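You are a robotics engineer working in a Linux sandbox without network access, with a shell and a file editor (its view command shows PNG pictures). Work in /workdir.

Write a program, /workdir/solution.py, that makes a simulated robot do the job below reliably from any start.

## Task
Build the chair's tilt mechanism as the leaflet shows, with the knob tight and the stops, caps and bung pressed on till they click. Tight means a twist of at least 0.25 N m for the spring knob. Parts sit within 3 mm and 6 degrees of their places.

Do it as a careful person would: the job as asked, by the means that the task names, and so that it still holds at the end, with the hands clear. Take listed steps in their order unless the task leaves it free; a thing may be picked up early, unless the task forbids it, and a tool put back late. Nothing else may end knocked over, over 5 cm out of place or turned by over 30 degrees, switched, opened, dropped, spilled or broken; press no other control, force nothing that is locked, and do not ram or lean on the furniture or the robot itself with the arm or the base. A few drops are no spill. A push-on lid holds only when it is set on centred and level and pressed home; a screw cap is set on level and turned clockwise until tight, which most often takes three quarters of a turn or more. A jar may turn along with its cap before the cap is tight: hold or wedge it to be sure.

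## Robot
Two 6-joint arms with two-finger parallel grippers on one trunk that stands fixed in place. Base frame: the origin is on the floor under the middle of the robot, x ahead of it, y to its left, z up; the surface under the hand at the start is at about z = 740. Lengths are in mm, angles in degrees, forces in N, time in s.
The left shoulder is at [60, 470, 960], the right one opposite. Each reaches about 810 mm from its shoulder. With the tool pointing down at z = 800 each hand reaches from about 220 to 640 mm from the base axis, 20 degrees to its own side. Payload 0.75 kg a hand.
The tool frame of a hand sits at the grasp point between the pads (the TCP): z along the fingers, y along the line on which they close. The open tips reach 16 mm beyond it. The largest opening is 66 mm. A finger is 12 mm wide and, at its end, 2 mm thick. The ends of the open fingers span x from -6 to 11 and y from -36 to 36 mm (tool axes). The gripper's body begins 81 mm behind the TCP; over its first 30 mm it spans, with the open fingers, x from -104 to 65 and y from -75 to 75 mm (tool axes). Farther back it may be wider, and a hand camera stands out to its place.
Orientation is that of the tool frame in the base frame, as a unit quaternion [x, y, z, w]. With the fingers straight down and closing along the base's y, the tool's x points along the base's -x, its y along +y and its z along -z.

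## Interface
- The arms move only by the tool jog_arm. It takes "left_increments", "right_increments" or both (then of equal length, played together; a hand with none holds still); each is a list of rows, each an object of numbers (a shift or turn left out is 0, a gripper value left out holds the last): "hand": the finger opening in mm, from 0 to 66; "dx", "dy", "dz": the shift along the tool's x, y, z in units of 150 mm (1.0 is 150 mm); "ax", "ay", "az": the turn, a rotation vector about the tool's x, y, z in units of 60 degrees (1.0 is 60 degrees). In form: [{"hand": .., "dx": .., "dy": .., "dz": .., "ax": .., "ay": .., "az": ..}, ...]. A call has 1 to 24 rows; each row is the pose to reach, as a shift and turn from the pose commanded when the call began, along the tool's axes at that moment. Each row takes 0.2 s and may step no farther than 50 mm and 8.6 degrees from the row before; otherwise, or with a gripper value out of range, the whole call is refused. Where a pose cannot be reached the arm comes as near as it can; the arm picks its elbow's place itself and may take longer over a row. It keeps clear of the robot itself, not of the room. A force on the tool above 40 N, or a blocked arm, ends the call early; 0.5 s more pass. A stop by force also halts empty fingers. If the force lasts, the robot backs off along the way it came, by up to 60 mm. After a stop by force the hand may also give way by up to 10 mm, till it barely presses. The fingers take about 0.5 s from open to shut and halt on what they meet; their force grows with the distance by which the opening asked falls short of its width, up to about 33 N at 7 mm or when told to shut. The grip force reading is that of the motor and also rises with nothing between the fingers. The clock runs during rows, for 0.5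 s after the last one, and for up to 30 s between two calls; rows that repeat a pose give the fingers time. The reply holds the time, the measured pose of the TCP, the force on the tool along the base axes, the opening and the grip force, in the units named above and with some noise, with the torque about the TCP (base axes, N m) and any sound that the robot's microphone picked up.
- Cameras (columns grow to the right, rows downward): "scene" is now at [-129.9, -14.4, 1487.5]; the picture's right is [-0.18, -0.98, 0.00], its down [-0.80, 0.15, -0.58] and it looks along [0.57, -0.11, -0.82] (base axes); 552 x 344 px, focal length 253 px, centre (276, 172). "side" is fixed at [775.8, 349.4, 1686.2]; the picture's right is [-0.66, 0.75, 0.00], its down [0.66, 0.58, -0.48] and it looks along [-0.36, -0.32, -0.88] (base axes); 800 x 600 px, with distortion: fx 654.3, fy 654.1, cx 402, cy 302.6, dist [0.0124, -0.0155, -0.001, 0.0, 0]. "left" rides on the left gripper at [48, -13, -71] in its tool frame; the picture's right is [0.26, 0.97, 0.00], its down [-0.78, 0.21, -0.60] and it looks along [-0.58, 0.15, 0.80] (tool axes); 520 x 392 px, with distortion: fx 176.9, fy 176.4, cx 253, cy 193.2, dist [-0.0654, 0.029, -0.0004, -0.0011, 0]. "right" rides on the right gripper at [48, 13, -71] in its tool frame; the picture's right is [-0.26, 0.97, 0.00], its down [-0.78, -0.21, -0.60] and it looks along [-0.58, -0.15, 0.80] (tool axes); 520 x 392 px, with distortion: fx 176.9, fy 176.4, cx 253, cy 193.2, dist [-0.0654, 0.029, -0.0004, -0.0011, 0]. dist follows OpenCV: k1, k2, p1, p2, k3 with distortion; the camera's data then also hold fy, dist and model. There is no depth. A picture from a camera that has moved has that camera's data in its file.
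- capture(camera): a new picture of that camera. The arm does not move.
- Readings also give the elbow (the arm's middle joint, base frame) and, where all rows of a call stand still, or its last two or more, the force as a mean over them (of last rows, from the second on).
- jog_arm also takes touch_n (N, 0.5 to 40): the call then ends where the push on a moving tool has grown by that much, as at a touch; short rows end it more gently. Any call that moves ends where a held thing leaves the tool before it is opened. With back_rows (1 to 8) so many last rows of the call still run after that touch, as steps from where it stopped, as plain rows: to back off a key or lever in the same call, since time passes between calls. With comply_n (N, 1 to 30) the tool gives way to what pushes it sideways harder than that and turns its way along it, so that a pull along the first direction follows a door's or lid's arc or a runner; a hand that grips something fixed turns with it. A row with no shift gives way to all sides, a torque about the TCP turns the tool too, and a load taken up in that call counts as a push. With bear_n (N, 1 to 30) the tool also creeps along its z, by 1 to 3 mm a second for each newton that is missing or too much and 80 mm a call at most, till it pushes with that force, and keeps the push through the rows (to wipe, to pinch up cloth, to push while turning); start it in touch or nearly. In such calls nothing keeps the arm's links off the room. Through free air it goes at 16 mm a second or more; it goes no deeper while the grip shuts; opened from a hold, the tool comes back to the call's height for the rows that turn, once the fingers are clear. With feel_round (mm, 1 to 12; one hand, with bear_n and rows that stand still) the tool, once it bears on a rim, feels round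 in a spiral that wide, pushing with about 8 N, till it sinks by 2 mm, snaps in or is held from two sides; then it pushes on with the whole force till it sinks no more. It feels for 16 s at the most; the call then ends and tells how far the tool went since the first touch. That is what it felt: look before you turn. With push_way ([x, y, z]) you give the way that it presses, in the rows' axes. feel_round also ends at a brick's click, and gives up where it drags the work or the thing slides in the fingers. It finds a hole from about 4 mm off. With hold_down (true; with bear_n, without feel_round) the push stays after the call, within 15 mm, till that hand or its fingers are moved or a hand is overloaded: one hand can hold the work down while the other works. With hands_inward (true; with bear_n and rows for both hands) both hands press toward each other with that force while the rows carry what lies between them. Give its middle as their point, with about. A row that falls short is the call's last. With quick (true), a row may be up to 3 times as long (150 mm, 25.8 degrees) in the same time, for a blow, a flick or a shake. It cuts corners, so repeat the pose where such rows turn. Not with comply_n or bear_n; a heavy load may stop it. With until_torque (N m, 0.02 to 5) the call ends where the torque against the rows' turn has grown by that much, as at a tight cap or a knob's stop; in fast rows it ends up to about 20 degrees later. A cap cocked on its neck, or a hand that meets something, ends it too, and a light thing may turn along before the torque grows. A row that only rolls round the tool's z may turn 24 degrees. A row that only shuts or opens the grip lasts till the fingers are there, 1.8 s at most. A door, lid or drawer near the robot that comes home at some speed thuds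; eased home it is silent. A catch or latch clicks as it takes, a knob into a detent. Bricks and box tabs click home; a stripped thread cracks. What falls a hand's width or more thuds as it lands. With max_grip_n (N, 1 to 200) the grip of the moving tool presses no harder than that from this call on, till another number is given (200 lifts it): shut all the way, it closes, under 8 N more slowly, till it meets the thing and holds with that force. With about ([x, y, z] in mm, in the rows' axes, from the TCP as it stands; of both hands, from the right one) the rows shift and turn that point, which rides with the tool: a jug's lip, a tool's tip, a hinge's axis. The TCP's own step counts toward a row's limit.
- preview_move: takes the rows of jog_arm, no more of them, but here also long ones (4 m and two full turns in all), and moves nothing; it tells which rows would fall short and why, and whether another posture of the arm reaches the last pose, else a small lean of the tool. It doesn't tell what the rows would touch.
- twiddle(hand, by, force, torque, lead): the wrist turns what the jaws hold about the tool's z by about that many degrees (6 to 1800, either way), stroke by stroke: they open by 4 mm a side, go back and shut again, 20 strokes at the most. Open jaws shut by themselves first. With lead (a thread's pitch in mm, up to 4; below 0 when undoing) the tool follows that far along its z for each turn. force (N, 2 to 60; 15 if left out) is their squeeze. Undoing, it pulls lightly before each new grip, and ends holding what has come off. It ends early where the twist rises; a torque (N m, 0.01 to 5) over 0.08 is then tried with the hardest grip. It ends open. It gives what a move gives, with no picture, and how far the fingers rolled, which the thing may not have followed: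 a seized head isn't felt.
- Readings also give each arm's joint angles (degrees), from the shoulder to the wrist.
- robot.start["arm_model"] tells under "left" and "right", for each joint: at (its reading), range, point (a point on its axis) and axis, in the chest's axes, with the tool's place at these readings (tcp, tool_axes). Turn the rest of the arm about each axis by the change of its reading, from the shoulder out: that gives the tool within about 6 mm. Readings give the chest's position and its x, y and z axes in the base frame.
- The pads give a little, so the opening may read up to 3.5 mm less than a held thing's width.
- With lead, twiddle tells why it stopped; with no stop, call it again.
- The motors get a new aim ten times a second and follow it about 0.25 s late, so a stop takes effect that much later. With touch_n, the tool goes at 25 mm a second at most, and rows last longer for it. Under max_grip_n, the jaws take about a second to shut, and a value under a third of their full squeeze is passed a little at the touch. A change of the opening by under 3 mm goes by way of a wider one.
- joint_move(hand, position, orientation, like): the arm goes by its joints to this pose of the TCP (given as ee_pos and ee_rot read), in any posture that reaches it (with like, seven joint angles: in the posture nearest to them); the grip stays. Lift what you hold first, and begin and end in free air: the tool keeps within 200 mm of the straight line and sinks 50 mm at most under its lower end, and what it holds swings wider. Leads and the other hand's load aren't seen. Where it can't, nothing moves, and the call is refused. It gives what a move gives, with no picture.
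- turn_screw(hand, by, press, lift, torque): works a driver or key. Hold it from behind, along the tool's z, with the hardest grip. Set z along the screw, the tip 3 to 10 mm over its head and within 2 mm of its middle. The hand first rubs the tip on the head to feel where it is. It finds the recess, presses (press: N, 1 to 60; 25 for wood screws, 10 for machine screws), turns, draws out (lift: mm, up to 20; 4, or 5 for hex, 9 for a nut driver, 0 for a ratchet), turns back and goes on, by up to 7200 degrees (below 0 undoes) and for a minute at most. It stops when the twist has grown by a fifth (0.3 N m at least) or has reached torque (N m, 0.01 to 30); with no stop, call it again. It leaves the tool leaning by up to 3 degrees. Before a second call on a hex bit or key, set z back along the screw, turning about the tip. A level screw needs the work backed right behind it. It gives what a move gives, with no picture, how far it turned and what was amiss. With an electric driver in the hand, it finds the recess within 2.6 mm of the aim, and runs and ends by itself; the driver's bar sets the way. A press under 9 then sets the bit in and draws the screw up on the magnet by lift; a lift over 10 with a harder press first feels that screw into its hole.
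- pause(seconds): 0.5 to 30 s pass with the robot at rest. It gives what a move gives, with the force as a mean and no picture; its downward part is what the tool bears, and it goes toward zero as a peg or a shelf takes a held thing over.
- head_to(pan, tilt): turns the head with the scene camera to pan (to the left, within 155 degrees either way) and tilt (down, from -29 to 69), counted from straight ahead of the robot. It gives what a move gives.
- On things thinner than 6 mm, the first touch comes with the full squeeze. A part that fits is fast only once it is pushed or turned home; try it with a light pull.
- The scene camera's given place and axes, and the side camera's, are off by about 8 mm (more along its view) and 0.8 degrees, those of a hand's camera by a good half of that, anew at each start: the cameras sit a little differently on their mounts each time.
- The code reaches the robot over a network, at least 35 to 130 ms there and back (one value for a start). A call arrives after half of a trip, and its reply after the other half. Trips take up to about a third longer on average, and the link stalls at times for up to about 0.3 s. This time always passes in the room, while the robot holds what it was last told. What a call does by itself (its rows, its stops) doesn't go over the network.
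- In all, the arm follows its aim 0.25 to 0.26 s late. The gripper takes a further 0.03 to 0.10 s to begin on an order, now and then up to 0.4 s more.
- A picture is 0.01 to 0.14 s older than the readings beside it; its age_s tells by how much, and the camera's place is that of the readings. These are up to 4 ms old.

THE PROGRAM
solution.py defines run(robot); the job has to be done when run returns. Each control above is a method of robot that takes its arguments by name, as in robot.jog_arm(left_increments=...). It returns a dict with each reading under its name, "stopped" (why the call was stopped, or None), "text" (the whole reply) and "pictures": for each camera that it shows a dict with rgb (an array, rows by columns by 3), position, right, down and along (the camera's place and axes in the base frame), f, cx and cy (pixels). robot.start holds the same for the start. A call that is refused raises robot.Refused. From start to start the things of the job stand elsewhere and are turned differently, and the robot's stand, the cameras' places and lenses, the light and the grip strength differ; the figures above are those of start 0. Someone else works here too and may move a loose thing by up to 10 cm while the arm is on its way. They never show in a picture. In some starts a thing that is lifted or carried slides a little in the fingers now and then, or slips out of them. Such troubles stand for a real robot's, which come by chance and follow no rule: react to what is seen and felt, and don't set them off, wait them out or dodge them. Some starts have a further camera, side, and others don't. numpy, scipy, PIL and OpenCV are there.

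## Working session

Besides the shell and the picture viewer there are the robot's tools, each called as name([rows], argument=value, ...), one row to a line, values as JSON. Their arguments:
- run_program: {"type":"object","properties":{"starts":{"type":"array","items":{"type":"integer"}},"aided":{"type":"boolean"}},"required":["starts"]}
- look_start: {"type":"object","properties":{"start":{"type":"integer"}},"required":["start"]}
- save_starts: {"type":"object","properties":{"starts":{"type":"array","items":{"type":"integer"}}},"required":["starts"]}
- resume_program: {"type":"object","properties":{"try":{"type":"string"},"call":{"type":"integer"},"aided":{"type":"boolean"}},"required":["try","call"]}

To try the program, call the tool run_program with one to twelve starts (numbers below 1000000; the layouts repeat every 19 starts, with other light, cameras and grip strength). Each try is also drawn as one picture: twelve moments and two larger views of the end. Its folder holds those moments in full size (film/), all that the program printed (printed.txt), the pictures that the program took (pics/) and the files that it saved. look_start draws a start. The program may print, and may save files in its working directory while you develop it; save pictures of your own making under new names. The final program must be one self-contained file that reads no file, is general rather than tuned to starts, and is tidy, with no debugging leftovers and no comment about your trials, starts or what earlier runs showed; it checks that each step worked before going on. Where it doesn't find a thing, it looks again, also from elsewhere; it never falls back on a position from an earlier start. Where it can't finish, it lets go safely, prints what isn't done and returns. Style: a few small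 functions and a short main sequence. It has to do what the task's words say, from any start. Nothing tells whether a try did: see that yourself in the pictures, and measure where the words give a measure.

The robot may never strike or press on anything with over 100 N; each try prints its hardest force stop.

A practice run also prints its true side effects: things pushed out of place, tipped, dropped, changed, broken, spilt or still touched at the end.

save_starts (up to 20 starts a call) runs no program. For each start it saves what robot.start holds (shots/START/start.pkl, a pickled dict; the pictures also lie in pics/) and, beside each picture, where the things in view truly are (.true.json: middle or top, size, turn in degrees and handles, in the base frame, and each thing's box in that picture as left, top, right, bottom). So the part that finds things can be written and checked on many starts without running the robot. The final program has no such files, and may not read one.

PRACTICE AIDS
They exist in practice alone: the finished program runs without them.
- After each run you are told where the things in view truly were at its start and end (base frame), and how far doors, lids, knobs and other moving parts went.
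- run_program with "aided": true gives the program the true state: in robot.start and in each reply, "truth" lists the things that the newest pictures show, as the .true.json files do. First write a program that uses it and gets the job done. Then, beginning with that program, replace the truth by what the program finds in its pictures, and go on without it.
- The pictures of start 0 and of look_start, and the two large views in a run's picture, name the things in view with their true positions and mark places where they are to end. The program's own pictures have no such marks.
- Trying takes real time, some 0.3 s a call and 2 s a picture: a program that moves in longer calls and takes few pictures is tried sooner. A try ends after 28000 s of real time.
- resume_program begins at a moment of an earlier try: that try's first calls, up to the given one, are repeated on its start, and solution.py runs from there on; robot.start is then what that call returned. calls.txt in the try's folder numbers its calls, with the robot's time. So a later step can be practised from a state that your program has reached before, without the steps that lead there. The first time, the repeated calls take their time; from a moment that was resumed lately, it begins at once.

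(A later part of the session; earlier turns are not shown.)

```bash
cd /workdir; cat /tmp/bash_jobs.1000/25debd33ea1d/stdout | tail -60; wc -l src/*.py; ls
```

```text
 0 fitted 15 calls 485 63 s edge 266 site [376. -80.] drag right [0.0, 46.0, 60.0, 60.0, -10.0] [-149.  -50.    0.] 15.9 
 1 fitted 15 calls 465 53 s edge 279 site [399. -50.] drag left [38.2, -10.0, 13.0, -90.0, 0.0] [-56. -41.   0.] 8.8 drag right [38.2, -10.0, 13.0, 90.0, 10.0] [-10. -80.  -0.] 9.1 
 2 fitted 15 calls 475 68 s edge 246 site [ 386. -120.] drag right [-38.2, -10.0, 13.0, -90.0, 0.0] [-47. -18.   0.] 8.4 
 3 fitted 15 calls 460 60 s edge 228 site [368. -70.] drag right [38.2, -10.0, 13.0, -90.0, -20.0] [-75. -90.   0.] 11.1 
 4 fitted 15 calls 482 67 s edge 198 site [348. -60.] drag right [38.2, -10.0, 13.0, -90.0, 0.0] [-24. 109.   0.] 8.4 
 5 fitted 15 calls 422 45 s edge 217 site [357. -60.] drag right [-38.2, -10.0, 13.0, -90.0, 0.0] [-58.  53.   0.] 8.4 
 6 fitted 15 calls 450 48 s edge 248 site [358. -60.] drag right [38.2, -10.0, 13.0, -90.0, 0.0] [-31. -17.   0.] 8.4 drag right [-38.2, -10.0, 13.0, -90.0, 0.0] [-10. -10.  -0.] 8.1 
 7 fitted 15 calls 438 51 s edge 249 site [359. -60.] drag right [-38.2, -10.0, 13.0, -90.0, 0.0] [-61.  63.   0.] 8.4 
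 8 fitted 15 calls 525 79 s edge 270 site [ 410. -110.] drag left [38.2, -10.0, 13.0, 90.0, 10.0] [ -15. -113.    0.] 10.4 drag right [38.2, -10.0, 13.0, -90.0, 0.0] [-10. -70.  -0.] 8.1 
 9 fitted 15 calls 528 79 s edge 288 site [ 408. -110.] drag left [0.0, 46.0, 60.0, 60.0, -20.0] [-133.  -89.    0.] 17.0 drag right [38.2, -10.0, 13.0, -90.0, 0.0] [-10. -10.  -0.] 8.1 
 10 fitted 15 calls 494 66 s edge 215 site [345. -50.] drag right [38.2, -10.0, 13.0, -90.0, 0.0] [-81.  30.   0.] 8.4 
 11 fitted 15 calls 473 53 s edge 284 site [ 404. -100.] drag right [38.2, -10.0, 13.0, 90.0, 10.0] [-104.  -52.    0.] 9.5 
 12 fitted 15 calls 443 53 s edge 199 site [339. -50.] drag right [-38.2, -10.0, 13.0, -90.0, 0.0] [-40.  44.   0.] 8.4 
 13 fitted 15 calls 494 65 s edge 240 site [360. -60.] drag right [-38.2, -10.0, 13.0, 90.0, 20.0] [-156.  -32.    0.] 11.9 drag right [-38.2, -10.0, 13.0, -90.0, 0.0] [-10. -10.  -0.] 8.1 
 14 fitted 15 calls 463 51 s edge 246 site [ 386. -120.] drag right [-38.2, -10.0, 13.0, -90.0, 0.0] [-27.  87.   0.] 8.4 
 16 fitted 15 calls 479 54 s edge 234 site [374. -70.] drag right [38.2, -10.0, 13.0, -90.0, 0.0] [-52. -18.   0.] 8.4 
 17 fitted 15 calls 542 96 s edge 246 site [356. -60.] drag right [-38.2, -10.0, 13.0, -90.0, 0.0] [-130.   32.    0.] 8.4 drag right [-38.2, -10.0, 13.0, -90.0, 0.0] [-10. -10.  -0.] 8.1 
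 18 fitted 15 calls 520 64 s edge 238 site [ 408. -110.] drag right [38.2, -10.0, 22.0, -90.0, 20.0] [-107.  -80.    0.] 11.7 
    22 src/aid.py
   288 src/arm.py
    56 src/dbg.py
   155 src/edge.py
   184 src/find.py
   218 src/geo.py
   311 src/hands.py
   423 src/job.py
   151 src/parts.py
    96 src/plan.py
   126 src/survey.py
    42 src/y1.py
    63 src/y2.py
  2135 total
build.py
dev
lib
lib_v1
lib_v2
pics
runs
shots
show.py
solution.py
src
src_042
start0
tmp
```

```bash
cd /workdir/src; cat job.py y2.py
```

```text
from hands import *


def stand_under(name, place):
    low, high, up = corners(name).min(0), corners(name).max(0), np.argmax(place[2, :3])
    low[2] += 0.12 * high[2] * (high[2] > 100)
    low[up], high[up] = TRAY - HOMES[name], 0
    return [box(*zip(low, high), "wood")], place


def survey(bench):
    """Finds the plate, the trays and the parts."""
    bench.plate, views = calibrate(bench.robot, bench.arms)
    bench.table = Table(views)
    for name in ("rocker", "lever", "pin", "seat", "washer", "bush", "pin cap", "lever cap", "knob", "spring", "bung", "stop"):
        count = sum(name == step[0] for step in STEPS)
        ways = (homes if name in HOMES else rests)(name, bench.table.trays)
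        places = detect(name, views, ways, bench.table, bench.things(), count + 2)[:count]
        bench.loose += [Part(name, place, name in HOMES) for place in places] + [Part(name, None) for _ in range(count - len(places))]
        bench.stands += [stand_under(name, place) for place in places if name in HOMES]
    bench.site = choose_site(bench)
    say('edge', bench.table.edge, 'site', bench.site[:2, 3], 'trays', [t.place[:2, 3] for t in bench.table.trays])


def inspect(bench, part, spot):
    """Looks from close by and from two sides whether the part is at the spot. Returns the pictures."""
    def poses(arm, turned, pitch, height):
        T = pose(spot, tool_axes(arm.outward(spot) + 180 + turned, pitch)) @ pose(-height / np.cos(np.radians(pitch)) * Z)
        return [T @ pose(aside * Y) for aside in (-55, 0, 55)]

    def cost(arm, turned, pitch, height):
        cost = sum(strain(arm, T) for T in poses(arm, turned, pitch, height)) + abs(turned) / 20 + abs(pitch + 20) / 10 + height / 15
        return cost if cost == np.inf else cost + sum(crowding(T, 66, bodies) for T in poses(arm, turned, pitch, height))

    bodies, trays, name = bench.obstacles(part), bench.table.trays, part.name
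    large = np.ptp(corners(name), axis=0).max() > 100
    options = [(arm, *rest) for arm in bench.nearest(spot)
               for rest in grid((0, -45, 45), (-20, -30, -40, -5, 10), (125, 160) if large else (75, 115))]
    best = min(options, key=lambda option: cost(*option) + option[0].distance(spot) / 100)
    if cost(*best) == np.inf:
        return []
    arm, (first, _, second) = best[0], poses(*best)
    clear_hands(bench, arm)
    arm.travel(first, 66)
    views = [arm.look()]
    arm.move(second)
    views.append(arm.look())
    score, place = identify(name, spot[:2], views, all_rests(name, trays), bench.table, bench.scenery(part), 54 if large else 15)
    say('inspect', name, arm.hand, best[1:], spot, round(score, 2), place is not None and (to_vector(place), part.kind.bore and bore_seen(name, place, views)))
    if place is not None: noted(arm, views[1], [(name, place)]) #dbg
    if score > (0.4 if large else 0.45):
        if part.kind.bore and bore_seen(name, place, views) < 0:
            place = place @ pose(2 * middle(name), turn(X, 180))
        part.place, part.sure = place, True
        verify(bench, part)
    return views


def look_round(bench, spot):
    """Pictures from above of the spot, or of the whole table if there is none."""
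    views = []
    for arm in bench.arms if spot is None else bench.nearest(spot)[:1]:
        clear_hands(bench, arm)
        views += sweep(arm) + tour(arm, bench.plate[:3, 3]) if spot is None else tour(arm, spot)
    if spot is None:
        bench.table = Table(views)
    return views


def locate(bench, part):
    """Makes sure of the part's pose; if it has gone, searches round about and then everywhere."""
    spot = None if part.place is None else part.middle()
    for stage in range(2 * (spot is None), 3):
        if part.sure:
            return
        views = inspect(bench, part, spot) if stage == 0 else look_round(bench, spot if stage == 1 else None)
        if part.sure or not views:
            continue
        ways = all_rests(part.name, bench.table.trays)
        for guess in detect(part.name, views, ways, bench.table, bench.things(part), 4 + stage)[:stage + 1]:
            if not part.sure:
                inspect(bench, part, apply(guess, middle(part.name)))
    if not part.sure:
        part.place = None
        raise Trouble("the %s is not to be found" % part.name)


def free_places(bench, part, attitude, arms):
    """A few level places for the part that are clear of everything, the handiest for these arms first; the last arm counts most."""
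    table, points, found = bench.table, apply(attitude, skin(part.name)), []
    far = min(tray.place[0, 3] for tray in table.trays) + 120
    spots = grid(np.arange(table.edge + 45, far, 15), np.arange(-520, 521, 15), [0])
    costs = sum(np.maximum(np.abs(arm.distance(spots) - 440) - 50, 0) ** 2 / softness for arm, softness in zip(arms[::-1], (30, 90)))
    costs = costs + 0.15 * np.linalg.norm((spots - part.middle())[:, :2], axis=1) + np.maximum(table.edge + 110 - spots[:, 0], 0)
    bodies = bench.zone + bench.stands + bench.things(part)
    for spot in spots[np.argsort(costs)]:
        beyond = np.array([tray.outside(points + spot) for tray in table.trays])
        on_tray = beyond.max(1).min() < -15
        between = beyond.min() > 25 and table.trays[1].place[1, 3] < spot[1] < table.trays[0].place[1, 3]
        place = pose(spot + (TRAY if on_tray else TABLE) * Z)
        if (on_tray or between) and all(np.linalg.norm(place - other) > 50 for other in found):
            if all(clearance(apply(place, points), body, 28) >= 28 for body in bodies):
                found.append(place)
        if len(found) == 3:
            break
    return [place @ attitude for place in found]


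def fitting_arms(bench, part, goal):
    """The arms that may fit the part, the likelier one first; a level part goes in from its own side."""
    return bench.nearest(apply(goal, 500 * Z))[:1] if part.kind.support else bench.nearest(goal[:3, 3])


def best_fitting(bench, part, place, goal):
    """The best plan for fitting the part as it lies at this place, or None."""
    if not part.kind.support and place[2, 2] < 0.99:
        return None
    plans = [plan_fitting(arm, Part(part.name, place), goal, bench.obstacles(part)) for arm in fitting_arms(bench, part, goal)]
    say('plans', part.name, [plan and (plan.arm.hand, round(plan.cost, 1)) for plan in plans])
    return min(filter(None, plans), key=lambda plan: plan.cost, default=None)


def lay_out(bench, part, goal=None):
    """Moves the part to a free place, turned as far toward the way in which it is fitted as one grip allows."""
    name, arms, plans = part.name, bench.nearest(part.middle()), []
    next_arm = None if goal is None else fitting_arms(bench, part, goal)[0]
    level, side = part.kind.support is not None, (next_arm or arms[0]).side
    attitudes = [] if level else [resting(name, 0, -90)]
    attitudes += [resting(name, tilt, yaw * side) for tilt in part.kind.tilts if tilt % 180 for yaw in (-75, 75)]
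    for rank, attitude in enumerate(attitudes):
        for arm in arms:
            for rest in free_places(bench, part, attitude, (arm, next_arm or arm)):
                if any(plan.cost < 20 + 10 * rank for plan in plans):
                    break
                plan = plan_laying(arm, part, rest, bench.obstacles(part))
                say('   laying', rank, arm.hand, rest[:3, 3], plan and round(plan.cost, 1))
                if plan:
                    later = goal is not None and best_fitting(bench, part, rest, goal)
                    plan.cost += 10 * rank + (0 if goal is None else min(later.cost, 25) if later else 25)
                    plans.append(plan)
    if not plans:
        part.sure = False
        raise Trouble("the %s cannot be taken" % name)
    plan = min(plans, key=lambda plan: plan.cost)
    clear_hands(bench, plan.arm)
    take(bench, part, plan).set_down(plan.goal)


def put_aside(hold):
    """Sets the held part down on a free place, tilted as it is."""
    bench, arm, part, options = hold.bench, hold.arm, hold.part, []
    part.place = hold.place()
    for yaw in (0, 40, -40, 80, -80):
        R = turn(Z, yaw) @ part.place[:3, :3]
        attitude = pose((*(R @ -middle(part.name))[:2], -(corners(part.name) @ R[2]).min()), R)
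        for place in free_places(bench, part, attitude, (arm,)):
            for higher in (0, 4, 8, 16):
                T = pose(higher * Z) @ place @ inv(hold.held)
                cost = strain(arm, T) + strain(arm, pose(40 * Z) @ T) + crowding(T, hold.width + 10, bench.obstacles(part))
                options.append((cost + higher + abs(yaw) / 40, pose(higher * Z) @ place))
    if not options:
        raise Trouble("there is no room for the %s" % part.name)
    hold.set_down(min(options, key=lambda option: option[0])[1])


def recover(bench):
    """After a mishap, has the hand that carried a part put it aside, or note where it fell."""
    for hold in [arm.busy for arm in bench.arms if isinstance(arm.busy, Hold) and arm.busy.part in bench.loose]:
        hold.arm.jog([hold.arm.aim] * 3)
        say('recover', hold.part.name, hold.arm.gap, hold.place()[:3, 3])
        if hold.gripping():
            hold.withdraw()
            put_aside(hold)
        else:
            hold.part.place = pose((TRAY - hold.place()[2, 3]) * Z) @ hold.place()
            hold.let_go()


def corridors(plate):
    """The room that the hands need beside the plate for the pin and the lever."""
    return [([box(xs, np.add(y, (-25, 25)), (-20, 80), "")], plate) for xs, y in (((-130, 205), -10), ((-245, 130), -62))]


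def choose_site(bench):
    """Where the plate is best worked on: well on the table, within reach, and with room for the rods."""
    ends = grid((-75, 75), np.linspace(-110, 110, 9), [6])
    rods = np.vstack([grid(np.arange(60, 206, 5), (-28, -10, 8), [22]), grid(np.arange(-245, -60, 5), (-80, -62, -44), [25])])
    knob = next(part for part in bench.loose if part.name == "knob")
    turner = None if knob.place is None else bench.nearest(knob.middle())[0]

    def cost(site):
        stud = apply(site, STUD)
        gaps = [clearance(apply(site, ends), body) for body in bench.table.bodies]
        gaps.append(min([25] + [clearance(apply(site, rods), stand) for stand in bench.stands]))
        far = min(max(arm.distance(stud) - 535, 0) / 7 + 8 * (arm is not turner) for arm in bench.arms)
        return (far + max(bench.table.edge + 140 - site[0, 3], 0) / 12
                + abs(site[1, 3] + 30) / 60 + np.sum(10 * np.exp(-np.array(gaps) / 6)))

    return min((flat(x, y, -90, TABLE) for x, y in grid(np.arange(bench.table.edge + 100, 450, 10), np.arange(-130, 80, 10))), key=cost)


def clear_way(bench, spots, turning):
    """Moves loose parts out of the plate's way over these spots, and out of the room that the work needs."""
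    outline = grid((-80, 80), (-115, 115), (-20, 8))
    ways = [np.vstack([apply(a, outline), apply(b, outline)]) for a, b in zip(spots, spots[1:])]
    bench.zone = [([Block(points, "")], np.eye(4)) for points in ways] + corridors(spots[-1]) * (len(bench.fitted) < 10)
    bench.zone += [([box((-95, 95), (-125, 125), (-20, 80), "")], spots[-1])] + [([Rod(152, -20, 8, "", PIVOT * Y)], T) for T in turning]

    def in_the_way(part):
        return part.place is not None and any(clearance(apply(part.place, skin(part.name)), body) < 3 for body in bench.zone)

    for part in bench.loose:
        if part.name not in HOMES and in_the_way(part):
            locate(bench, part)
            if in_the_way(part):
                lay_out(bench, part)


def drag(bench, shift):
    """Slides the plate by one of its cheeks or by the stud."""
    def tool(x, y, z, heading, pitch):
        return bench.plate @ pose((x, y, z), tool_axes(heading, pitch)) @ pose((-3.3, 0, -11))

    def cost(arm, *how):
        T = tool(*how)
        cost = sum(strain(arm, pose(at) @ T) for at in (0 * Z, 80 * Z, shift, shift + 80 * Z)) + abs(how[4]) / 10 + how[2] / 5
        return cost if cost == np.inf else cost + crowding(T, (15, 36), bench.obstacles())

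    grips = np.vstack([grid((-38.2, 38.2), [PIVOT[1]], (13, 22), (-90, 90), range(-40, 41, 10)),
                       grid([0], [STUD[1]], [60], range(0, 360, 30), range(-40, 1, 10))])
    options = [(arm, *how) for arm in bench.arms for how in grips]
    arm, *how = min(options, key=lambda option: cost(*option))
    say('drag', arm.hand, how, shift, round(cost(arm, *how), 1))
    if cost(arm, *how) == np.inf:
        raise Trouble("the plate is out of reach")
    clear_hands(bench, arm)
    before = bench.plate
    arm.travel(pose(80 * Z) @ tool(*how), 50)
    bench.relock(arm, arm.look())
    if np.linalg.norm(gap_between(before, bench.plate)) < 20:
        arm.move(pose(45 * Z) @ tool(*how), 36, 2)
        arm.move(tool(*how), within=1.5, step=10)
        arm.grip(0)
        held, end = inv(arm.true()) @ bench.plate, pose(shift + 2 * Z) @ arm.true()
        for _ in range(2):
            arm.move(end, step=10, trust=0.5)
        arm.relax()
        bench.plate = arm.true() @ held
        arm.grip(36)
        arm.retreat(80 * Z)
        bench.relock(arm, arm.look())


def spin(bench, by):
    """Turns the plate with the open fingers as a spanner between its cheeks."""
    def tool(heading, turned=0, z=0):
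        T = flat(*apply(bench.plate, PIVOT)[:2], heading_of(bench.plate[:, 0]) + turned, TABLE + 23 + z)
        return T @ pose(R=tool_axes(heading - 54 * np.sign(by), 0)) @ pose(-3.3 * X)

    def wrist(heading):
        q = arm.posture(tool(heading))
        return np.inf if q is None else max(abs(q[5]), abs(q[5] - by))

    arm = bench.nearest(apply(bench.plate, PIVOT))[0]
    by += 12 * np.sign(by)
    heading, before = min((90, 270), key=wrist), bench.plate
    say('spin', arm.hand, round(by), heading, wrist(heading))
    clear_hands(bench, arm)
    arm.travel(tool(heading, 0, 100), 36)
    bench.relock(arm, arm.look())
    if np.linalg.norm(gap_between(before, bench.plate)) < 20:
        arm.move(tool(heading, 0, 45), within=1.5)
        arm.move(tool(heading), step=10)
        arm.grip(66)
        by = np.clip(by, arm.q[5] - 165, arm.q[5] + 165)
        for turned in np.linspace(0, by, int(abs(by) / 45) + 2)[1:]:
            arm.move(tool(heading, turned), trust=0, step=10)
        by -= 14 * np.sign(by)
        arm.move(tool(heading, by), trust=0)
        arm.grip(36)
        arm.retreat(100 * Z)
        bench.plate = bench.plate @ pose(PIVOT) @ flat(0, 0, by) @ pose(-PIVOT)
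        bench.relock(arm, arm.look())


def place_plate(bench):
    """Slides and turns the plate to its site, with the stud away from the robot."""
    spots = np.array([bench.site[:3, 3] + more * Y for more in sorted(range(-120, 121, 10), key=abs)])
    room = np.min([tray.outside(spots) for tray in bench.table.trays], axis=0).clip(max=170)
    for _ in range(8):
        twist, pivot = wrapped(-90 - heading_of(bench.plate[:, 0])), apply(bench.plate, PIVOT * Y)
        far = abs(twist) > 30
        shift = ((spots[room.argmax()] if far else apply(bench.site, PIVOT * Y)) - pivot) * (1, 1, 0)
        shift *= np.linalg.norm(shift) > (20 if far else 12)
        there = pose(shift) @ bench.plate
        turned = there @ pose(PIVOT) @ flat(0, 0, twist) @ pose(-PIVOT)
        say('plate at', bench.plate[:2, 3], round(twist))
        if not shift.any() and abs(twist) < 7:
            return
        clear_way(bench, [bench.plate, there, turned, bench.site], [there] * int(far))
        if shift.any():
            drag(bench, shift)
        else:
            spin(bench, twist)
    raise Trouble("the plate does not come to its site")


def make_ready(bench, part, seat):
    """A plan for fitting the part, which is first laid out more handily if need be."""
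    for last in (False, False, True, True):
        locate(bench, part)
        plan = best_fitting(bench, part, part.place, bench.plate @ seat)
        if plan and (last or plan.cost < 20):
            return plan
        lay_out(bench, part, bench.plate @ seat)
    raise Trouble("the %s cannot be brought to its place" % part.name)


def steady(bench, part, plan):
    """Has the other hand hold the plate down, hold the last part home, or keep away, as this part needs."""
    arm, other, support = plan.arm, bench.other(plan.arm), part.kind.support
    if support is None:
        return clear_hands(bench, arm)
    if arm.busy:
        arm.busy.let_go()
    if support == "brace" and not isinstance(other.busy, Brace):
        clear_hands(bench, other)
        near = (inv(bench.plate) @ plan.goal)[1, 3] < -30
        spots = [(-62 * other.side, y, 4) for y in ((-35, -88) if near else (18, 25, 40))]
        Brace(bench, other, spots, [(hand_model(50), plan.goal @ plan.grasp), (MODELS[part.name], plan.goal)])
    if support == "back":
        if other.busy is not bench.last:
            clear_hands(bench, other)
            bench.last.resume()
        bench.last.urge(0.5, 3, bench.last.offset()[:2])


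def push_home(hold):
    """Puts the part in and presses it home; a rod is taken anew half way."""
    kind = hold.kind
    hold.enter()
    if kind.stage:
        hold.drive(kind.stage[0], kind.force)
        hold.sight()
        if hold.offset()[2] > kind.stage[0] + 6:
            raise Trouble("the %s sticks" % hold.part.name)
        hold.shift_grip(kind.stage[1] * Z)
        hold.sight()
    hold.drive(-3, kind.force)
    hold.arm.relax()
    hold.sight()
    hold.note('seen')
    if not hold.clicked and (hold.offset()[2] > 5 or hold.levered()):
        raise Trouble("the %s does not go home" % hold.part.name)


def start_thread(hold):
    """Sets the knob on the stud and turns it till the thread draws it in."""
    arm, entry = hold.arm, hold.kind.entry
    for aside in ((0, 0), (2, 0), (-1, 2), (-1, -2)):
        hold.line_up(entry + 4, aside)
        before = hold.drive(entry - 5, hold.kind.force)[-1, 2]
        arm.roll(290, 20)
        hold.note('rolled')
        arm.push(3 * Z, arm.q)
        hold.note('pulled')
        arm.relax()
        if hold.offset()[2] < max(before, entry - 1) - 2:
            return
        arm.retreat(10 * Z)
        arm.roll(-290, 20)
        hold.sight()
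    raise Trouble("the knob's thread does not take")


def tighten(bench):
    """Turns the knob stroke by stroke till it has twice withstood more twist than is asked for."""
    hold, arm, knob, stops = bench.last, bench.last.arm, bench.fitted[-1], 0
    for _ in range(16):
        arm.grip(64)
        arm.roll(-150 - arm.q[5], 22)
        bench.relock(arm, arm.look())
        arm.land(pose(apply(bench.plate @ knob.place, 31 * Z), frame(-bench.plate[:3, 2], arm.true()[:3, 0])), -Z)
        arm.grip(0)
        before = arm.q[5]
        free = all(arm.roll(100, 12, until_torque=0.45) for _ in range(3))
        knob.place[2, 3] = max(knob.place[2, 3] - (arm.q[5] - before) / 360 * 1.25, hold.seat[2, 3])
        say('stroke', round(arm.q[5] - before), free, arm.gap, round(knob.place[2, 3], 1), arm.reply[arm.hand + '_ft_torque'][2])
        if not hold.gripping():
            raise Trouble("the knob has come off")
        stops = 0 if free else stops + 1
        if stops > 1 and arm.q[5] - before < 60:
            hold.let_go()
            hold.sits()
            verify(bench, knob)
            return
    raise Trouble("the knob does not get tight")


def fit_part(bench, name, seat, keep_hold):
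    """One try at a step of the leaflet."""
    recover(bench)
    if len(bench.fitted) < 4:
        place_plate(bench)
    clear_way(bench, [bench.plate], [])
    side = apply(bench.plate @ seat, 300 * Z)
    part = min((p for p in bench.loose if p.name == name), key=lambda p: np.inf if p.place is None else np.linalg.norm(p.middle() - side))
    plan = make_ready(bench, part, seat)
    seat = inv(bench.plate) @ plan.goal
    if name == "knob":
        seat = seat @ flat(0, 0, plan.arm.posture(plan.goal @ plan.grasp)[5] + 140)
    steady(bench, part, plan)
    hold = take(bench, part, plan)
    hold.offer(seat)
    (start_thread if name == "knob" else push_home)(hold)
    bench.loose.remove(part)
    bench.fitted.append(Part(name, seat @ pose(hold.offset()[2] * (name == "knob") * Z)))
    bench.last = hold
    if not keep_hold:
        hold.let_go()
        if not hold.sits():
            say('NOT SEATED')
    verify(bench, bench.fitted[-1])
from aid import *
from job import *


def verify(bench, part):
    truth = bench.robot.seen
    p = thing(truth, 'cheek plate')
    if isinstance(part, Hold):
        T, name = part.place(), part.part.name
        L = [t for t in truth if NAMES.get(t['name']) == name]
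        if L and p:
            c = apply(T, middle(name)); t = min(L, key=lambda t: np.linalg.norm(c - t['centre']))
            P = flat(*p['centre'][:2], p['yaw'], TABLE)
            say('   inhand', apply(inv(bench.plate), c) - apply(inv(P), t['centre']), t['tilt'], round(np.degrees(np.arccos(np.clip(T[2, 2], -1, 1)))))
        return
    fitted = part in bench.fitted
    c = apply(bench.plate @ part.place if fitted else part.place, middle(part.name))
    L = [t for t in truth if NAMES.get(t['name']) == part.name]
    if not L: return
    t = min(L, key=lambda t: np.linalg.norm(c - t['centre']))
    if fitted and p:
        P = flat(*p['centre'][:2], p['yaw'], TABLE)
        say('   TRUE', part.name, apply(inv(P), t['centre']) - apply(part.place, middle(part.name)), 'yaw', wrapped(t['yaw'] - p['yaw']), 'tilt', t['tilt'], 'plate', p['centre'][:2], p['yaw'])
    else:
        say('   true', c - t['centre'], 'tilt', t['tilt'], round(np.degrees(np.arccos(np.clip(part.place[2, 2], -1, 1)))))


def run(robot):
    robot = Tap(robot)
    try:
        if RESUME:
            bench = restore(robot)['bench']
        else:
            bench = Bench(robot)
            for _ in range(3):
                try:
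                    survey(bench)
                    break
                except Trouble as trouble:
                    say('TROUBLE', trouble)
            checkpoint(robot, dict(bench=bench), 'survey')
        fails = 0
        while len(bench.fitted) < UPTO and fails < FAILS:
            k = len(bench.fitted)
            try:
                say('=====', k, STEPS[k][0], '#%d' % robot.n)
                if k == 14 and bench.last.arm.busy:
                    tighten(bench)
                else:
                    fit_part(bench, *STEPS[k], k == 13 or k + 1 < len(STEPS) and KINDS[STEPS[k + 1][0]].support == "back")
                fails = 0
            except (Trouble, robot.Refused) as trouble:
                fails += 'to be found' in str(trouble)
                say('TROUBLE', trouble, '#%d' % robot.n)
                fails += 1
            checkpoint(robot, dict(bench=bench), STEPS[k][0])
        for arm in bench.arms:
            clear_hands(bench, arm)
        print('fitted', len(bench.fitted))
    finally:
        robot.save()

UPTO, FAILS = 15, 3
```

```bash
cd /workdir/src; cat hands.py plan.py
```

```text
from plan import *

SLIDES = np.array([to_pose(v) for v in grid(np.arange(-9, 9.1, 1.5), [0], np.arange(-9, 9.1, 1.5), [0], np.arange(-20, 21, 4), [0])])


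class Bench:
    """The arms, and what is known of the things on the table. Fitted parts have their places in the plate's frame."""

    def __init__(self, robot):
        self.robot, self.arms = robot, [Arm(robot, hand) for hand in ("left", "right")]
        self.plate = self.table = self.site = self.last = None
        self.loose, self.fitted, self.stands, self.zone = [], [], [], []

    def work(self):
        return [(MODELS["plate"], self.plate)] + [(MODELS[p.name], self.plate @ p.place) for p in self.fitted]

    def things(self, but=None):
        return self.work() + [(MODELS[p.name], p.place) for p in self.loose if p is not but and p.place is not None]

    def scenery(self, but=None):
        return self.table.bodies + self.things(but)

    def obstacles(self, but=None):
        stands = [s for s in self.stands if but is None or but.place is None or clearance(but.middle()[None], s) > 12]
        return [GROUND] + stands + self.scenery(but)

    def other(self, arm):
        return self.arms[arm is self.arms[0]]

    def nearest(self, point):
        """The arms, the one nearer to the point first."""
        return sorted(self.arms, key=lambda arm: arm.distance(point))

    def relock(self, arm, view, held=()):
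        """Finds the plate anew in a picture, near where it was or else farther off."""
        other, C, found = self.other(arm), inv(view.place), []
        fixed = view.seen([*held, (hand_model(other.gap), other.true())])
        level = flat(*self.plate[:2, 3], heading_of(self.plate[:, 0]), TABLE)

        def others(T):
            return fixed + [(MODELS[p.name], T @ p.place) for p in self.fitted]

        for doubt, step, twist in ((6, 3, 3), (32, 4, 20), (110, 6, 28)):
            steps = np.arange(-doubt, doubt + 0.1, step)
            moves = C @ level @ np.array([flat(*g) for g in grid(steps, steps, np.linspace(-twist, twist, 5 if twist < 5 else 15))])
            T = moves[np.argmax(scan(view, (MODELS["plate"], C @ level), others(C @ level), moves, step, 2 * step))]
            x, _, ((good, count),) = fit([(view, MODELS["plate"], lambda x: T @ to_pose(x), lambda x: others(T @ to_pose(x)))],
                                         (6, 6, 1.5, 0.6, 0.6, 3), (12, 8, 5, 3, 2, 2)[doubt < 10:])
            found.append((good / (count + 10), view.place @ T @ to_pose(x)))
            say('   plate', to_vector(inv(level) @ found[-1][1]), good, count)
            if found[-1][0] > 0.66:
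                break
        share, plate = max(found, key=lambda f: f[0] - 0.1 * (f is not found[0]))
        if share < 0.4:
            raise Trouble("the plate is not to be seen")
        self.plate = plate


def noted(arm, view, items): #dbg
    C = inv(view.place) #dbg
    arm.robot.notes.append((arm.robot.n - 1, arm.hand, arm.mount, view.gap, [(n, C @ T) for n, T in items])) #dbg


class Brace:
    """Shut fingers that hold the plate down."""

    def __init__(self, bench, arm, spots, keep_off):
        bodies, self.arm = bench.obstacles() + keep_off, arm

        def cost(spot, heading, pitch):
            T = fingertip_pose(apply(bench.plate, spot), heading, pitch)
            cost = strain(arm, T) + strain(arm, pose(70 * Z) @ T) + abs(pitch) / 10
            return cost if cost == np.inf else cost + crowding(pose(5 * Z) @ T, 10, bodies)

        least, spot, heading, pitch = min((cost(s, h, p), s, h, p) for s in spots for h in range(0, 360, 30) for p in range(-30, 45, 15))
        say('brace', arm.hand, round(least, 1), spot, heading, pitch)
        if least == np.inf:
            raise Trouble("the plate cannot be held down")
        arm.travel(fingertip_pose(apply(bench.plate, spot) + 70 * Z, heading, pitch), 0)
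        bench.relock(arm, arm.look())
        T, arm.busy = fingertip_pose(apply(bench.plate, spot), heading, pitch), self
        arm.move(pose(10 * Z) @ T, within=2.5)
        arm.move(pose(-1.5 * Z) @ T, trust=0, step=4)
        arm.push(-16 * Z, arm.q, (3.3, 0, 16), steps=5)

    def let_go(self):
        self.arm.relax()
        self.arm.busy = None
        self.arm.retreat(50 * Z)


class Hold:
    """A part in a hand, and the seat on the plate that it is brought to."""

    def __init__(self, bench, arm, part):
        self.bench, self.arm, self.part, self.kind = bench, arm, part, part.kind
        self.spot, self.seat, self.clicked = part.kind.spot, None, False

    def close(self, place):
        """Shuts the fingers on the part, which they draw to their middle."""
        held = inv(self.arm.true()) @ place
        spot = apply(held, self.spot) * (1, 0, 1)
        self.held = self.taken = pose(spot, frame(held[:3, 2] * (1, 0, 1), held[:3, 0])) @ pose(-self.spot)
        self.arm.grip(0)
        self.arm.jog([self.arm.aim] * 2)
        self.width, self.arm.busy = self.arm.gap, self

    def gripping(self):
        return 0.5 * self.kind.width < self.arm.gap < self.width + 5

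    def levered(self):
        """Whether a part that is held beside its axis has caught on something and prises the fingers apart."""
        return self.spot[:2].any() and self.arm.gap > self.width + 0.5

    def let_go(self):
        self.arm.relax()
        self.arm.grip(min(max(self.width, self.kind.width) + 12, 66))
        self.arm.busy = None
        self.arm.retreat(-45 * self.arm.true()[:3, 2])

    def place(self):
        return self.arm.true() @ self.held

    def goal(self):
        return self.bench.plate @ self.seat

    def offset(self):
        """Where the part is in the frame of its seat."""
        return (inv(self.goal()) @ self.place())[:3, 3]

    def tool(self, out, aside=(0, 0)):
        """The tool pose that has the part so far out of its seat."""
        return self.goal() @ pose((*aside, out)) @ inv(self.held)

    def sight(self):
        """Looks again at the plate and at the part in the fingers."""
        arm, bench, name = self.arm, self.bench, self.part.name
        view, tool = arm.look(), arm.true()
        if not self.gripping():
            raise Trouble("the %s has slipped out" % name)
        bench.relock(arm, view, [(MODELS[name], self.place())])
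        about, work = pose(apply(tool @ self.taken, self.spot), tool[:3, :3]), bench.work()
        place = adjust(name, tool @ self.taken, [view], work, (1.2, 0.5, 1.2, 0.5, 1.0, 0.5), about)
        say('   held', *adjust.last, likeness(name, place, [view], work))
        if likeness(name, place, [view], work)[0] < 0.3:
            moves = about @ SLIDES @ inv(about)
            slid = moves[np.argmax(likeness(name, tool @ self.taken, [view], work, moves))] @ tool @ self.taken
            slid = adjust(name, slid, [view], work, (1.2, 0.5, 1.2, 0.5, 2.0, 0.5), about)
            say('SLID?', to_vector(inv(about) @ slid @ inv(tool @ self.taken) @ about), likeness(name, slid, [view], work))
            if likeness(name, slid, [view], work)[0] > 0.6:
                place, self.taken = slid, inv(tool) @ slid
        self.held = inv(tool) @ place
        verify(bench, self)
        noted(arm, view, [(name, place), ('plate', bench.plate)] + [(p.name, bench.plate @ p.place) for p in bench.fitted])

    def note(self, label): #dbg
        say('    ', label, self.offset(), [l[:60] for l in extra(self.arm.reply)], '#%d' % self.arm.robot.n) #dbg

    def offer(self, seat):
        """Brings the part before its seat, looking first from above and then from close by."""
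        self.seat, out = seat, self.kind.entry + 12
        above = pose(max(848 - apply(self.goal() @ pose(out * Z), corners(self.part.name))[:, 2].min(), 0) * Z)
        self.arm.travel(above @ self.tool(out))
        self.sight()
        if above[2, 3] > 20 and not self.kind.support:
            self.arm.move(above @ self.tool(out), within=3)
        self.arm.move(self.tool(out))
        self.line_up(out - 6, (0, 0))
        self.sight()

    def line_up(self, out, aside):
        first = [self.arm.reach(self.tool(out + 2, self.offset()[:2]))]
        self.arm.land(self.tool(out, aside), -self.goal()[:3, 2], self.held[:3, 3], first)
        self.note('L')

    def urge(self, step, force, aside, sway=(0, 0)):
        """Aims a step farther in from where the part is, and adds a push along the way in."""
        axes = self.goal()[:3, :3]
        q = self.arm.reach(self.tool(self.offset()[2] - step, np.add(aside, sway)))
        self.arm.push(-force * axes[:, 2], q, apply(self.held, self.spot), axes @ (*sway, -step))
        self.clicked |= "snap" in self.arm.reply["text"] and self.offset()[2] < 6
        self.note('u%d' % force)
        return self.offset()

    def drive(self, to, limit, least=2):
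        """Slides the part in to a depth; where it sticks, pushes harder and wiggles. Returns its track."""
        track, force, step, stuck = [self.offset()], least, 2.5, 0
        line = track[0][:2]
        while track[-1][2] > to and force <= limit and not self.clicked and not self.levered():
            last = track[-1]
            sway = 1.2 * (stuck > 2) * turn(Z, 120 * stuck)[:2, 0]
            at = self.urge(min(step, max(last[2] - to + 0.5, 1.5)), force, (last[:2] + line) / 2, sway)
            line = line + 0.3 * (at[:2] - line) * (force > 0)
            if last[2] - at[2] > max(0.6 * step, 1.2):
                force, step, stuck = max(force - 2, least), min(1.5 * step + 1, 8 if least else 2.5), 0
            elif last[2] - at[2] > 0.6:
                force, step, stuck = max(force, 2), 1.5, 0
            else:
                force, step, stuck = force + (0.7 if 1 < stuck < 6 else 2), 1, stuck + 1
            track.append(at)
        return np.array(track)

    def enter(self, spread=1.3, tries=12):
        """Tries the likeliest spots till the part is past the rim that it first meets."""
        spots, ends, drift, edge = grid(*[np.arange(-5, 5.1, 0.25)] * 2), [], np.zeros(2), self.kind.entry
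        past = edge - 4.5 - np.linalg.norm(self.spot[:2]) / 22
        for _ in range(tries):
            chance = np.exp(-0.5 * ((spots / spread) ** 2).sum(1))
            for end in ends:
                sunk = end[-1, 2] < max(e[-1, 2] for e in ends) - 0.8
                near = np.exp(-np.linalg.norm(spots[:, None] - end[-1 if sunk else 0:, :2], axis=2).min(1) ** 4)
                chance *= 1 + (2 if sunk else -0.85) * near
            goal = spots[np.argmax(cv2.GaussianBlur(chance.reshape(41, 41), (0, 0), 3))]
            self.line_up(edge + 2.5, goal - drift)
            track = self.drive(past, 6.5, 0)
            if self.levered():
                track = track[:1 + np.argmax(track[:, 2] < edge - 2)]
                track[:, 2] = np.maximum(track[:, 2], edge)
            if self.clicked or (track[-1, 2] <= past and np.linalg.norm(track[-1, :2]) < 5):
                return
            ends.append(track[track[:, 2] < track[-1, 2] + 1])
            drift += 0.4 * np.clip(ends[-1][0, :2] - goal, -2, 2)
        raise Trouble("the %s does not go in" % self.part.name)

    def shift_grip(self, spot):
        """Lets the rod lie in its hole and takes it again farther back."""
        self.arm.relax()
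        self.arm.grip(34)
        place = self.place()
        self.arm.move(pose(place[:3, :3] @ (spot - self.spot)) @ self.arm.true(), within=1.2, step=10)
        self.spot = spot
        self.close(place)

    def resume(self):
        """Takes hold of the fitted part again."""
        self.arm.travel(self.tool(0) @ pose(-60 * Z), self.width + 14)
        self.bench.relock(self.arm, self.arm.look())
        self.arm.move(self.tool(0) @ pose(-12 * Z), within=2)
        self.arm.move(self.tool(0), within=1.5, step=5)
        self.close(self.goal())
        self.drive(-3, 4)

    def sits(self):
        """Looks whether the part that was let go is in its seat."""
        name, view = self.part.name, self.arm.look()
        self.bench.relock(self.arm, view)
        work = [body for body in self.bench.work() if not np.allclose(body[1], self.goal())]
        place = adjust(name, self.goal(), [view], work, (1.5, 1.5, 2, 0.5, 0.5, 0.5), self.goal())
        miss = (inv(self.goal()) @ place)[:3, 3]
        say('   seated', *adjust.last, likeness(name, place, [view], work))
        noted(self.arm, view, [(name, place), ('plate', self.bench.plate)] + [(p.name, self.bench.plate @ p.place) for p in self.bench.fitted[:-1]])
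        return np.linalg.norm(miss[:2]) < 3 and miss[2] < 4 and likeness(name, place, [view], work)[0] > 0.25

    def withdraw(self):
        """Draws the part out of the work, if it is in it."""
        if self.seat is not None and np.linalg.norm(self.offset()[:2]) < 12:
            self.arm.relax()
            self.arm.retreat(max(self.kind.entry + 10 - self.offset()[2], 1) * self.goal()[:3, 2])
        self.seat = None

    def set_down(self, place):
        """Lowers the part till it rests, and lets go."""
        T = place @ inv(self.held)
        self.arm.travel(pose(40 * Z) @ T)
        self.arm.move(pose(8 * Z) @ T, within=2.5, step=12)
        self.arm.move(pose(-2.5 * Z) @ T, trust=0, step=3)
        self.part.place = self.place()
        self.let_go()


def take(bench, part, plan):
    """Looks at the part twice on the way in, grips it and lifts it."""
    arm, name, kind, bodies = plan.arm, part.name, part.kind, bench.scenery(part)
    say('take', name, arm.hand, round(plan.cost, 1), part.middle(), to_vector(plan.grasp))
    opening, sway, part.sure = min(kind.width + 12, 66), 1 if abs(part.place[2, 2]) > 0.99 or name in HOMES else 4, False
    arm.travel(part.place @ plan.grasp @ pose(-60 * Z), 66)
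    views, moves = [arm.look()], shifts(18)
    place = moves[np.argmax(likeness(name, part.place, views, bodies, moves, 2))] @ part.place
    place = adjust(name, place, views, bodies, (4, 4, 1.5, sway, sway, 4))
    say('   first', apply(place, middle(name)) - part.middle(), *adjust.last, likeness(name, place, views, bodies))
    noted(arm, views[-1], [(name, place)])
    if likeness(name, place, views, bodies)[0] < 0.35:
        raise Trouble("the %s is not where it was" % name)
    arm.move(place @ plan.grasp @ pose(-30 * Z), opening, 2)
    views.append(arm.look())
    part.place = adjust(name, place, views, bodies, (4, 4, 3, sway, sway, 4))
    say('   second', *adjust.last, likeness(name, part.place, views, bodies))
    noted(arm, views[-1], [(name, part.place)])
    verify(bench, part)
    hold, T = Hold(bench, arm, part), part.place @ plan.grasp
    arm.move(T @ pose(-10 * Z), within=2)
    for higher in (0, 2):
        arm.move(pose(higher * Z) @ T, within=1.5, step=5)
        hold.close(part.place)
        say('   grasp', to_vector(inv(T) @ arm.true()), arm.gap)
        if arm.gap < kind.width + 2:
            break
        arm.grip(opening)
    if abs(arm.gap - kind.width) > 3.5:
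        hold.let_go()
        raise Trouble("the %s was not gripped well" % name)
    arm.retreat(35 * Z)
    return hold


def clear_hands(bench, arm):
    """Has both hands let go of the work, and sends the other one out of this one's way."""
    for each in bench.arms:
        if each.busy:
            each.busy.let_go()
    bench.other(arm).park()
from find import *

GROUND = ([box((0, 1200), (-900, 900), (TABLE - 30, TABLE), "")], np.eye(4))


class Part:
    """A part with its pose, if it was found; sure tells whether that pose can be gone by."""

    def __init__(self, name, place, sure=False):
        self.name, self.kind, self.place, self.sure = name, KINDS[name], place, sure

    def middle(self):
        return apply(self.place, middle(self.name))


class Plan:
    """An arm, its grasp in the part's frame, and the pose that it brings the part to."""

    def __init__(self, cost, arm, grasp, goal):
        self.cost, self.arm, self.grasp, self.goal = cost, arm, grasp, goal


def grasp(name, spin, lean, short=0):
    """The tool's pose in the part's frame. The knob is held on the wrist's axis, the others between the tips."""
    kind = KINDS[name]
    return pose(kind.spot, tool_axes(spin, lean)) @ pose((0 if name == "knob" else -3.3, 0, kind.beyond - 16 - short))


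def strain(arm, T):
    """How awkward a pose is for the arm; infinite if it is out of reach."""
    q = arm.posture(T)
    if q is None:
        return np.inf
    return np.sum(np.maximum((30 - q[4], abs(q[3]) - 70, abs(q[5]) - 150, 50 - q[2], q[1] - 56), 0) / (12, 30, 12, 10, 2))


def crowding(T, openings, bodies):
    """How near the hand comes to the bodies; infinite if it meets one."""
    points = apply(T, hand_shell(openings))
    gaps = np.array([clearance(points, body) for body in bodies])
    return np.inf if gaps.min() < -0.5 else np.sum(6 * np.exp(-gaps / 3.5))


def ways_to_hold(arm, name, place, opening, bodies, clear_of, leans):
    """For each (spin, lean) with which the arm can hold the part there and get clear: its cost, and how short it must be."""
    kind, ways = KINDS[name], {}
    bodies = [b for b in bodies if clearance(apply(place, kind.spot)[None], b, 190) < 190]
    first = 0 if kind.spins or abs(place[2, 2]) > 0.999 else heading_of(place[2])
    for spin in (0, 180) if kind.spins else first + np.arange(0, 360, 15):
        for lean in leans:
            T = place @ grasp(name, spin, lean)
            cost = 8 * abs(T[2, 1]) + strain(arm, T) if T[2, 2] < -0.55 and abs(T[2, 1]) < 0.55 else np.inf
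            cost += strain(arm, clear_of(T)) if cost < np.inf else 0
            for short in np.arange(0, kind.beyond, 2) if cost < np.inf else ():
                crowd = crowding(T @ pose(-short * Z), (kind.width, opening), bodies)
                if crowd < np.inf:
                    ways[spin, lean] = cost + crowd + short, short
                    break
    return ways


def pairings(arm, part, goal, rise, bodies, leans, slack):
    """All ways to take the part and have it at the goal, where it may be askew by the slack."""
    kind = part.kind
    puts = ways_to_hold(arm, part.name, goal, kind.width + 8, bodies, lambda T: pose(rise) @ T, leans)
    picks = ways_to_hold(arm, part.name, part.place, min(kind.width + 12, 66), bodies, lambda T: T @ pose(-60 * Z),
                         {wrapped(lean + more) for _, lean in puts for more in range(-slack, slack + 1, 5)})
    return [(a + b + abs(wrapped(lean - lean2)) / 8, spin, lean, max(short, short2), spin2, lean2)
            for (spin, lean), (a, short) in picks.items() for (spin2, lean2), (b, short2) in puts.items()
            if abs(wrapped(lean - lean2)) <= slack and (not kind.spins or (spin2 - spin) % 360 in kind.spins)]


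def plan_fitting(arm, part, goal, bodies):
    """The best way to take the part and fit it with this arm, or None."""
    kind = part.kind
    out = kind.stage[0] if kind.stage else 0
    ways = pairings(arm, part, goal @ pose(out * Z), (kind.entry + 12 - out) * goal[:3, 2], bodies, set(kind.leans), 0)
    if not ways:
        return None
    cost, spin, lean, short, spin2, _ = min((way[0] + abs(way[2] - kind.leans[0]) / 12, *way[1:]) for way in ways)
    return Plan(cost, arm, grasp(part.name, spin, lean, short), goal @ flat(0, 0, spin2 - spin))


def plan_laying(arm, part, rest, bodies):
    """The best way to take the part and let it come to this rest, or None."""
    ways = pairings(arm, part, rest, 45 * Z, bodies, range(-180, 180, 10), 20)
    if not ways:
        return None
    cost, spin, lean, short, spin2, lean2 = min(ways)
    G, points = grasp(part.name, spin, lean, short), corners(part.name)
    goal = rest @ grasp(part.name, spin2, lean2, short) @ inv(G)
    return Plan(cost, arm, G, pose((apply(rest, points)[:, 2].min() - apply(goal, points)[:, 2].min()) * Z) @ goal)


def fingertip_pose(point, heading, pitch):
    return pose(point, tool_axes(heading, pitch)) @ pose((-3.3, 0, -16))
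```

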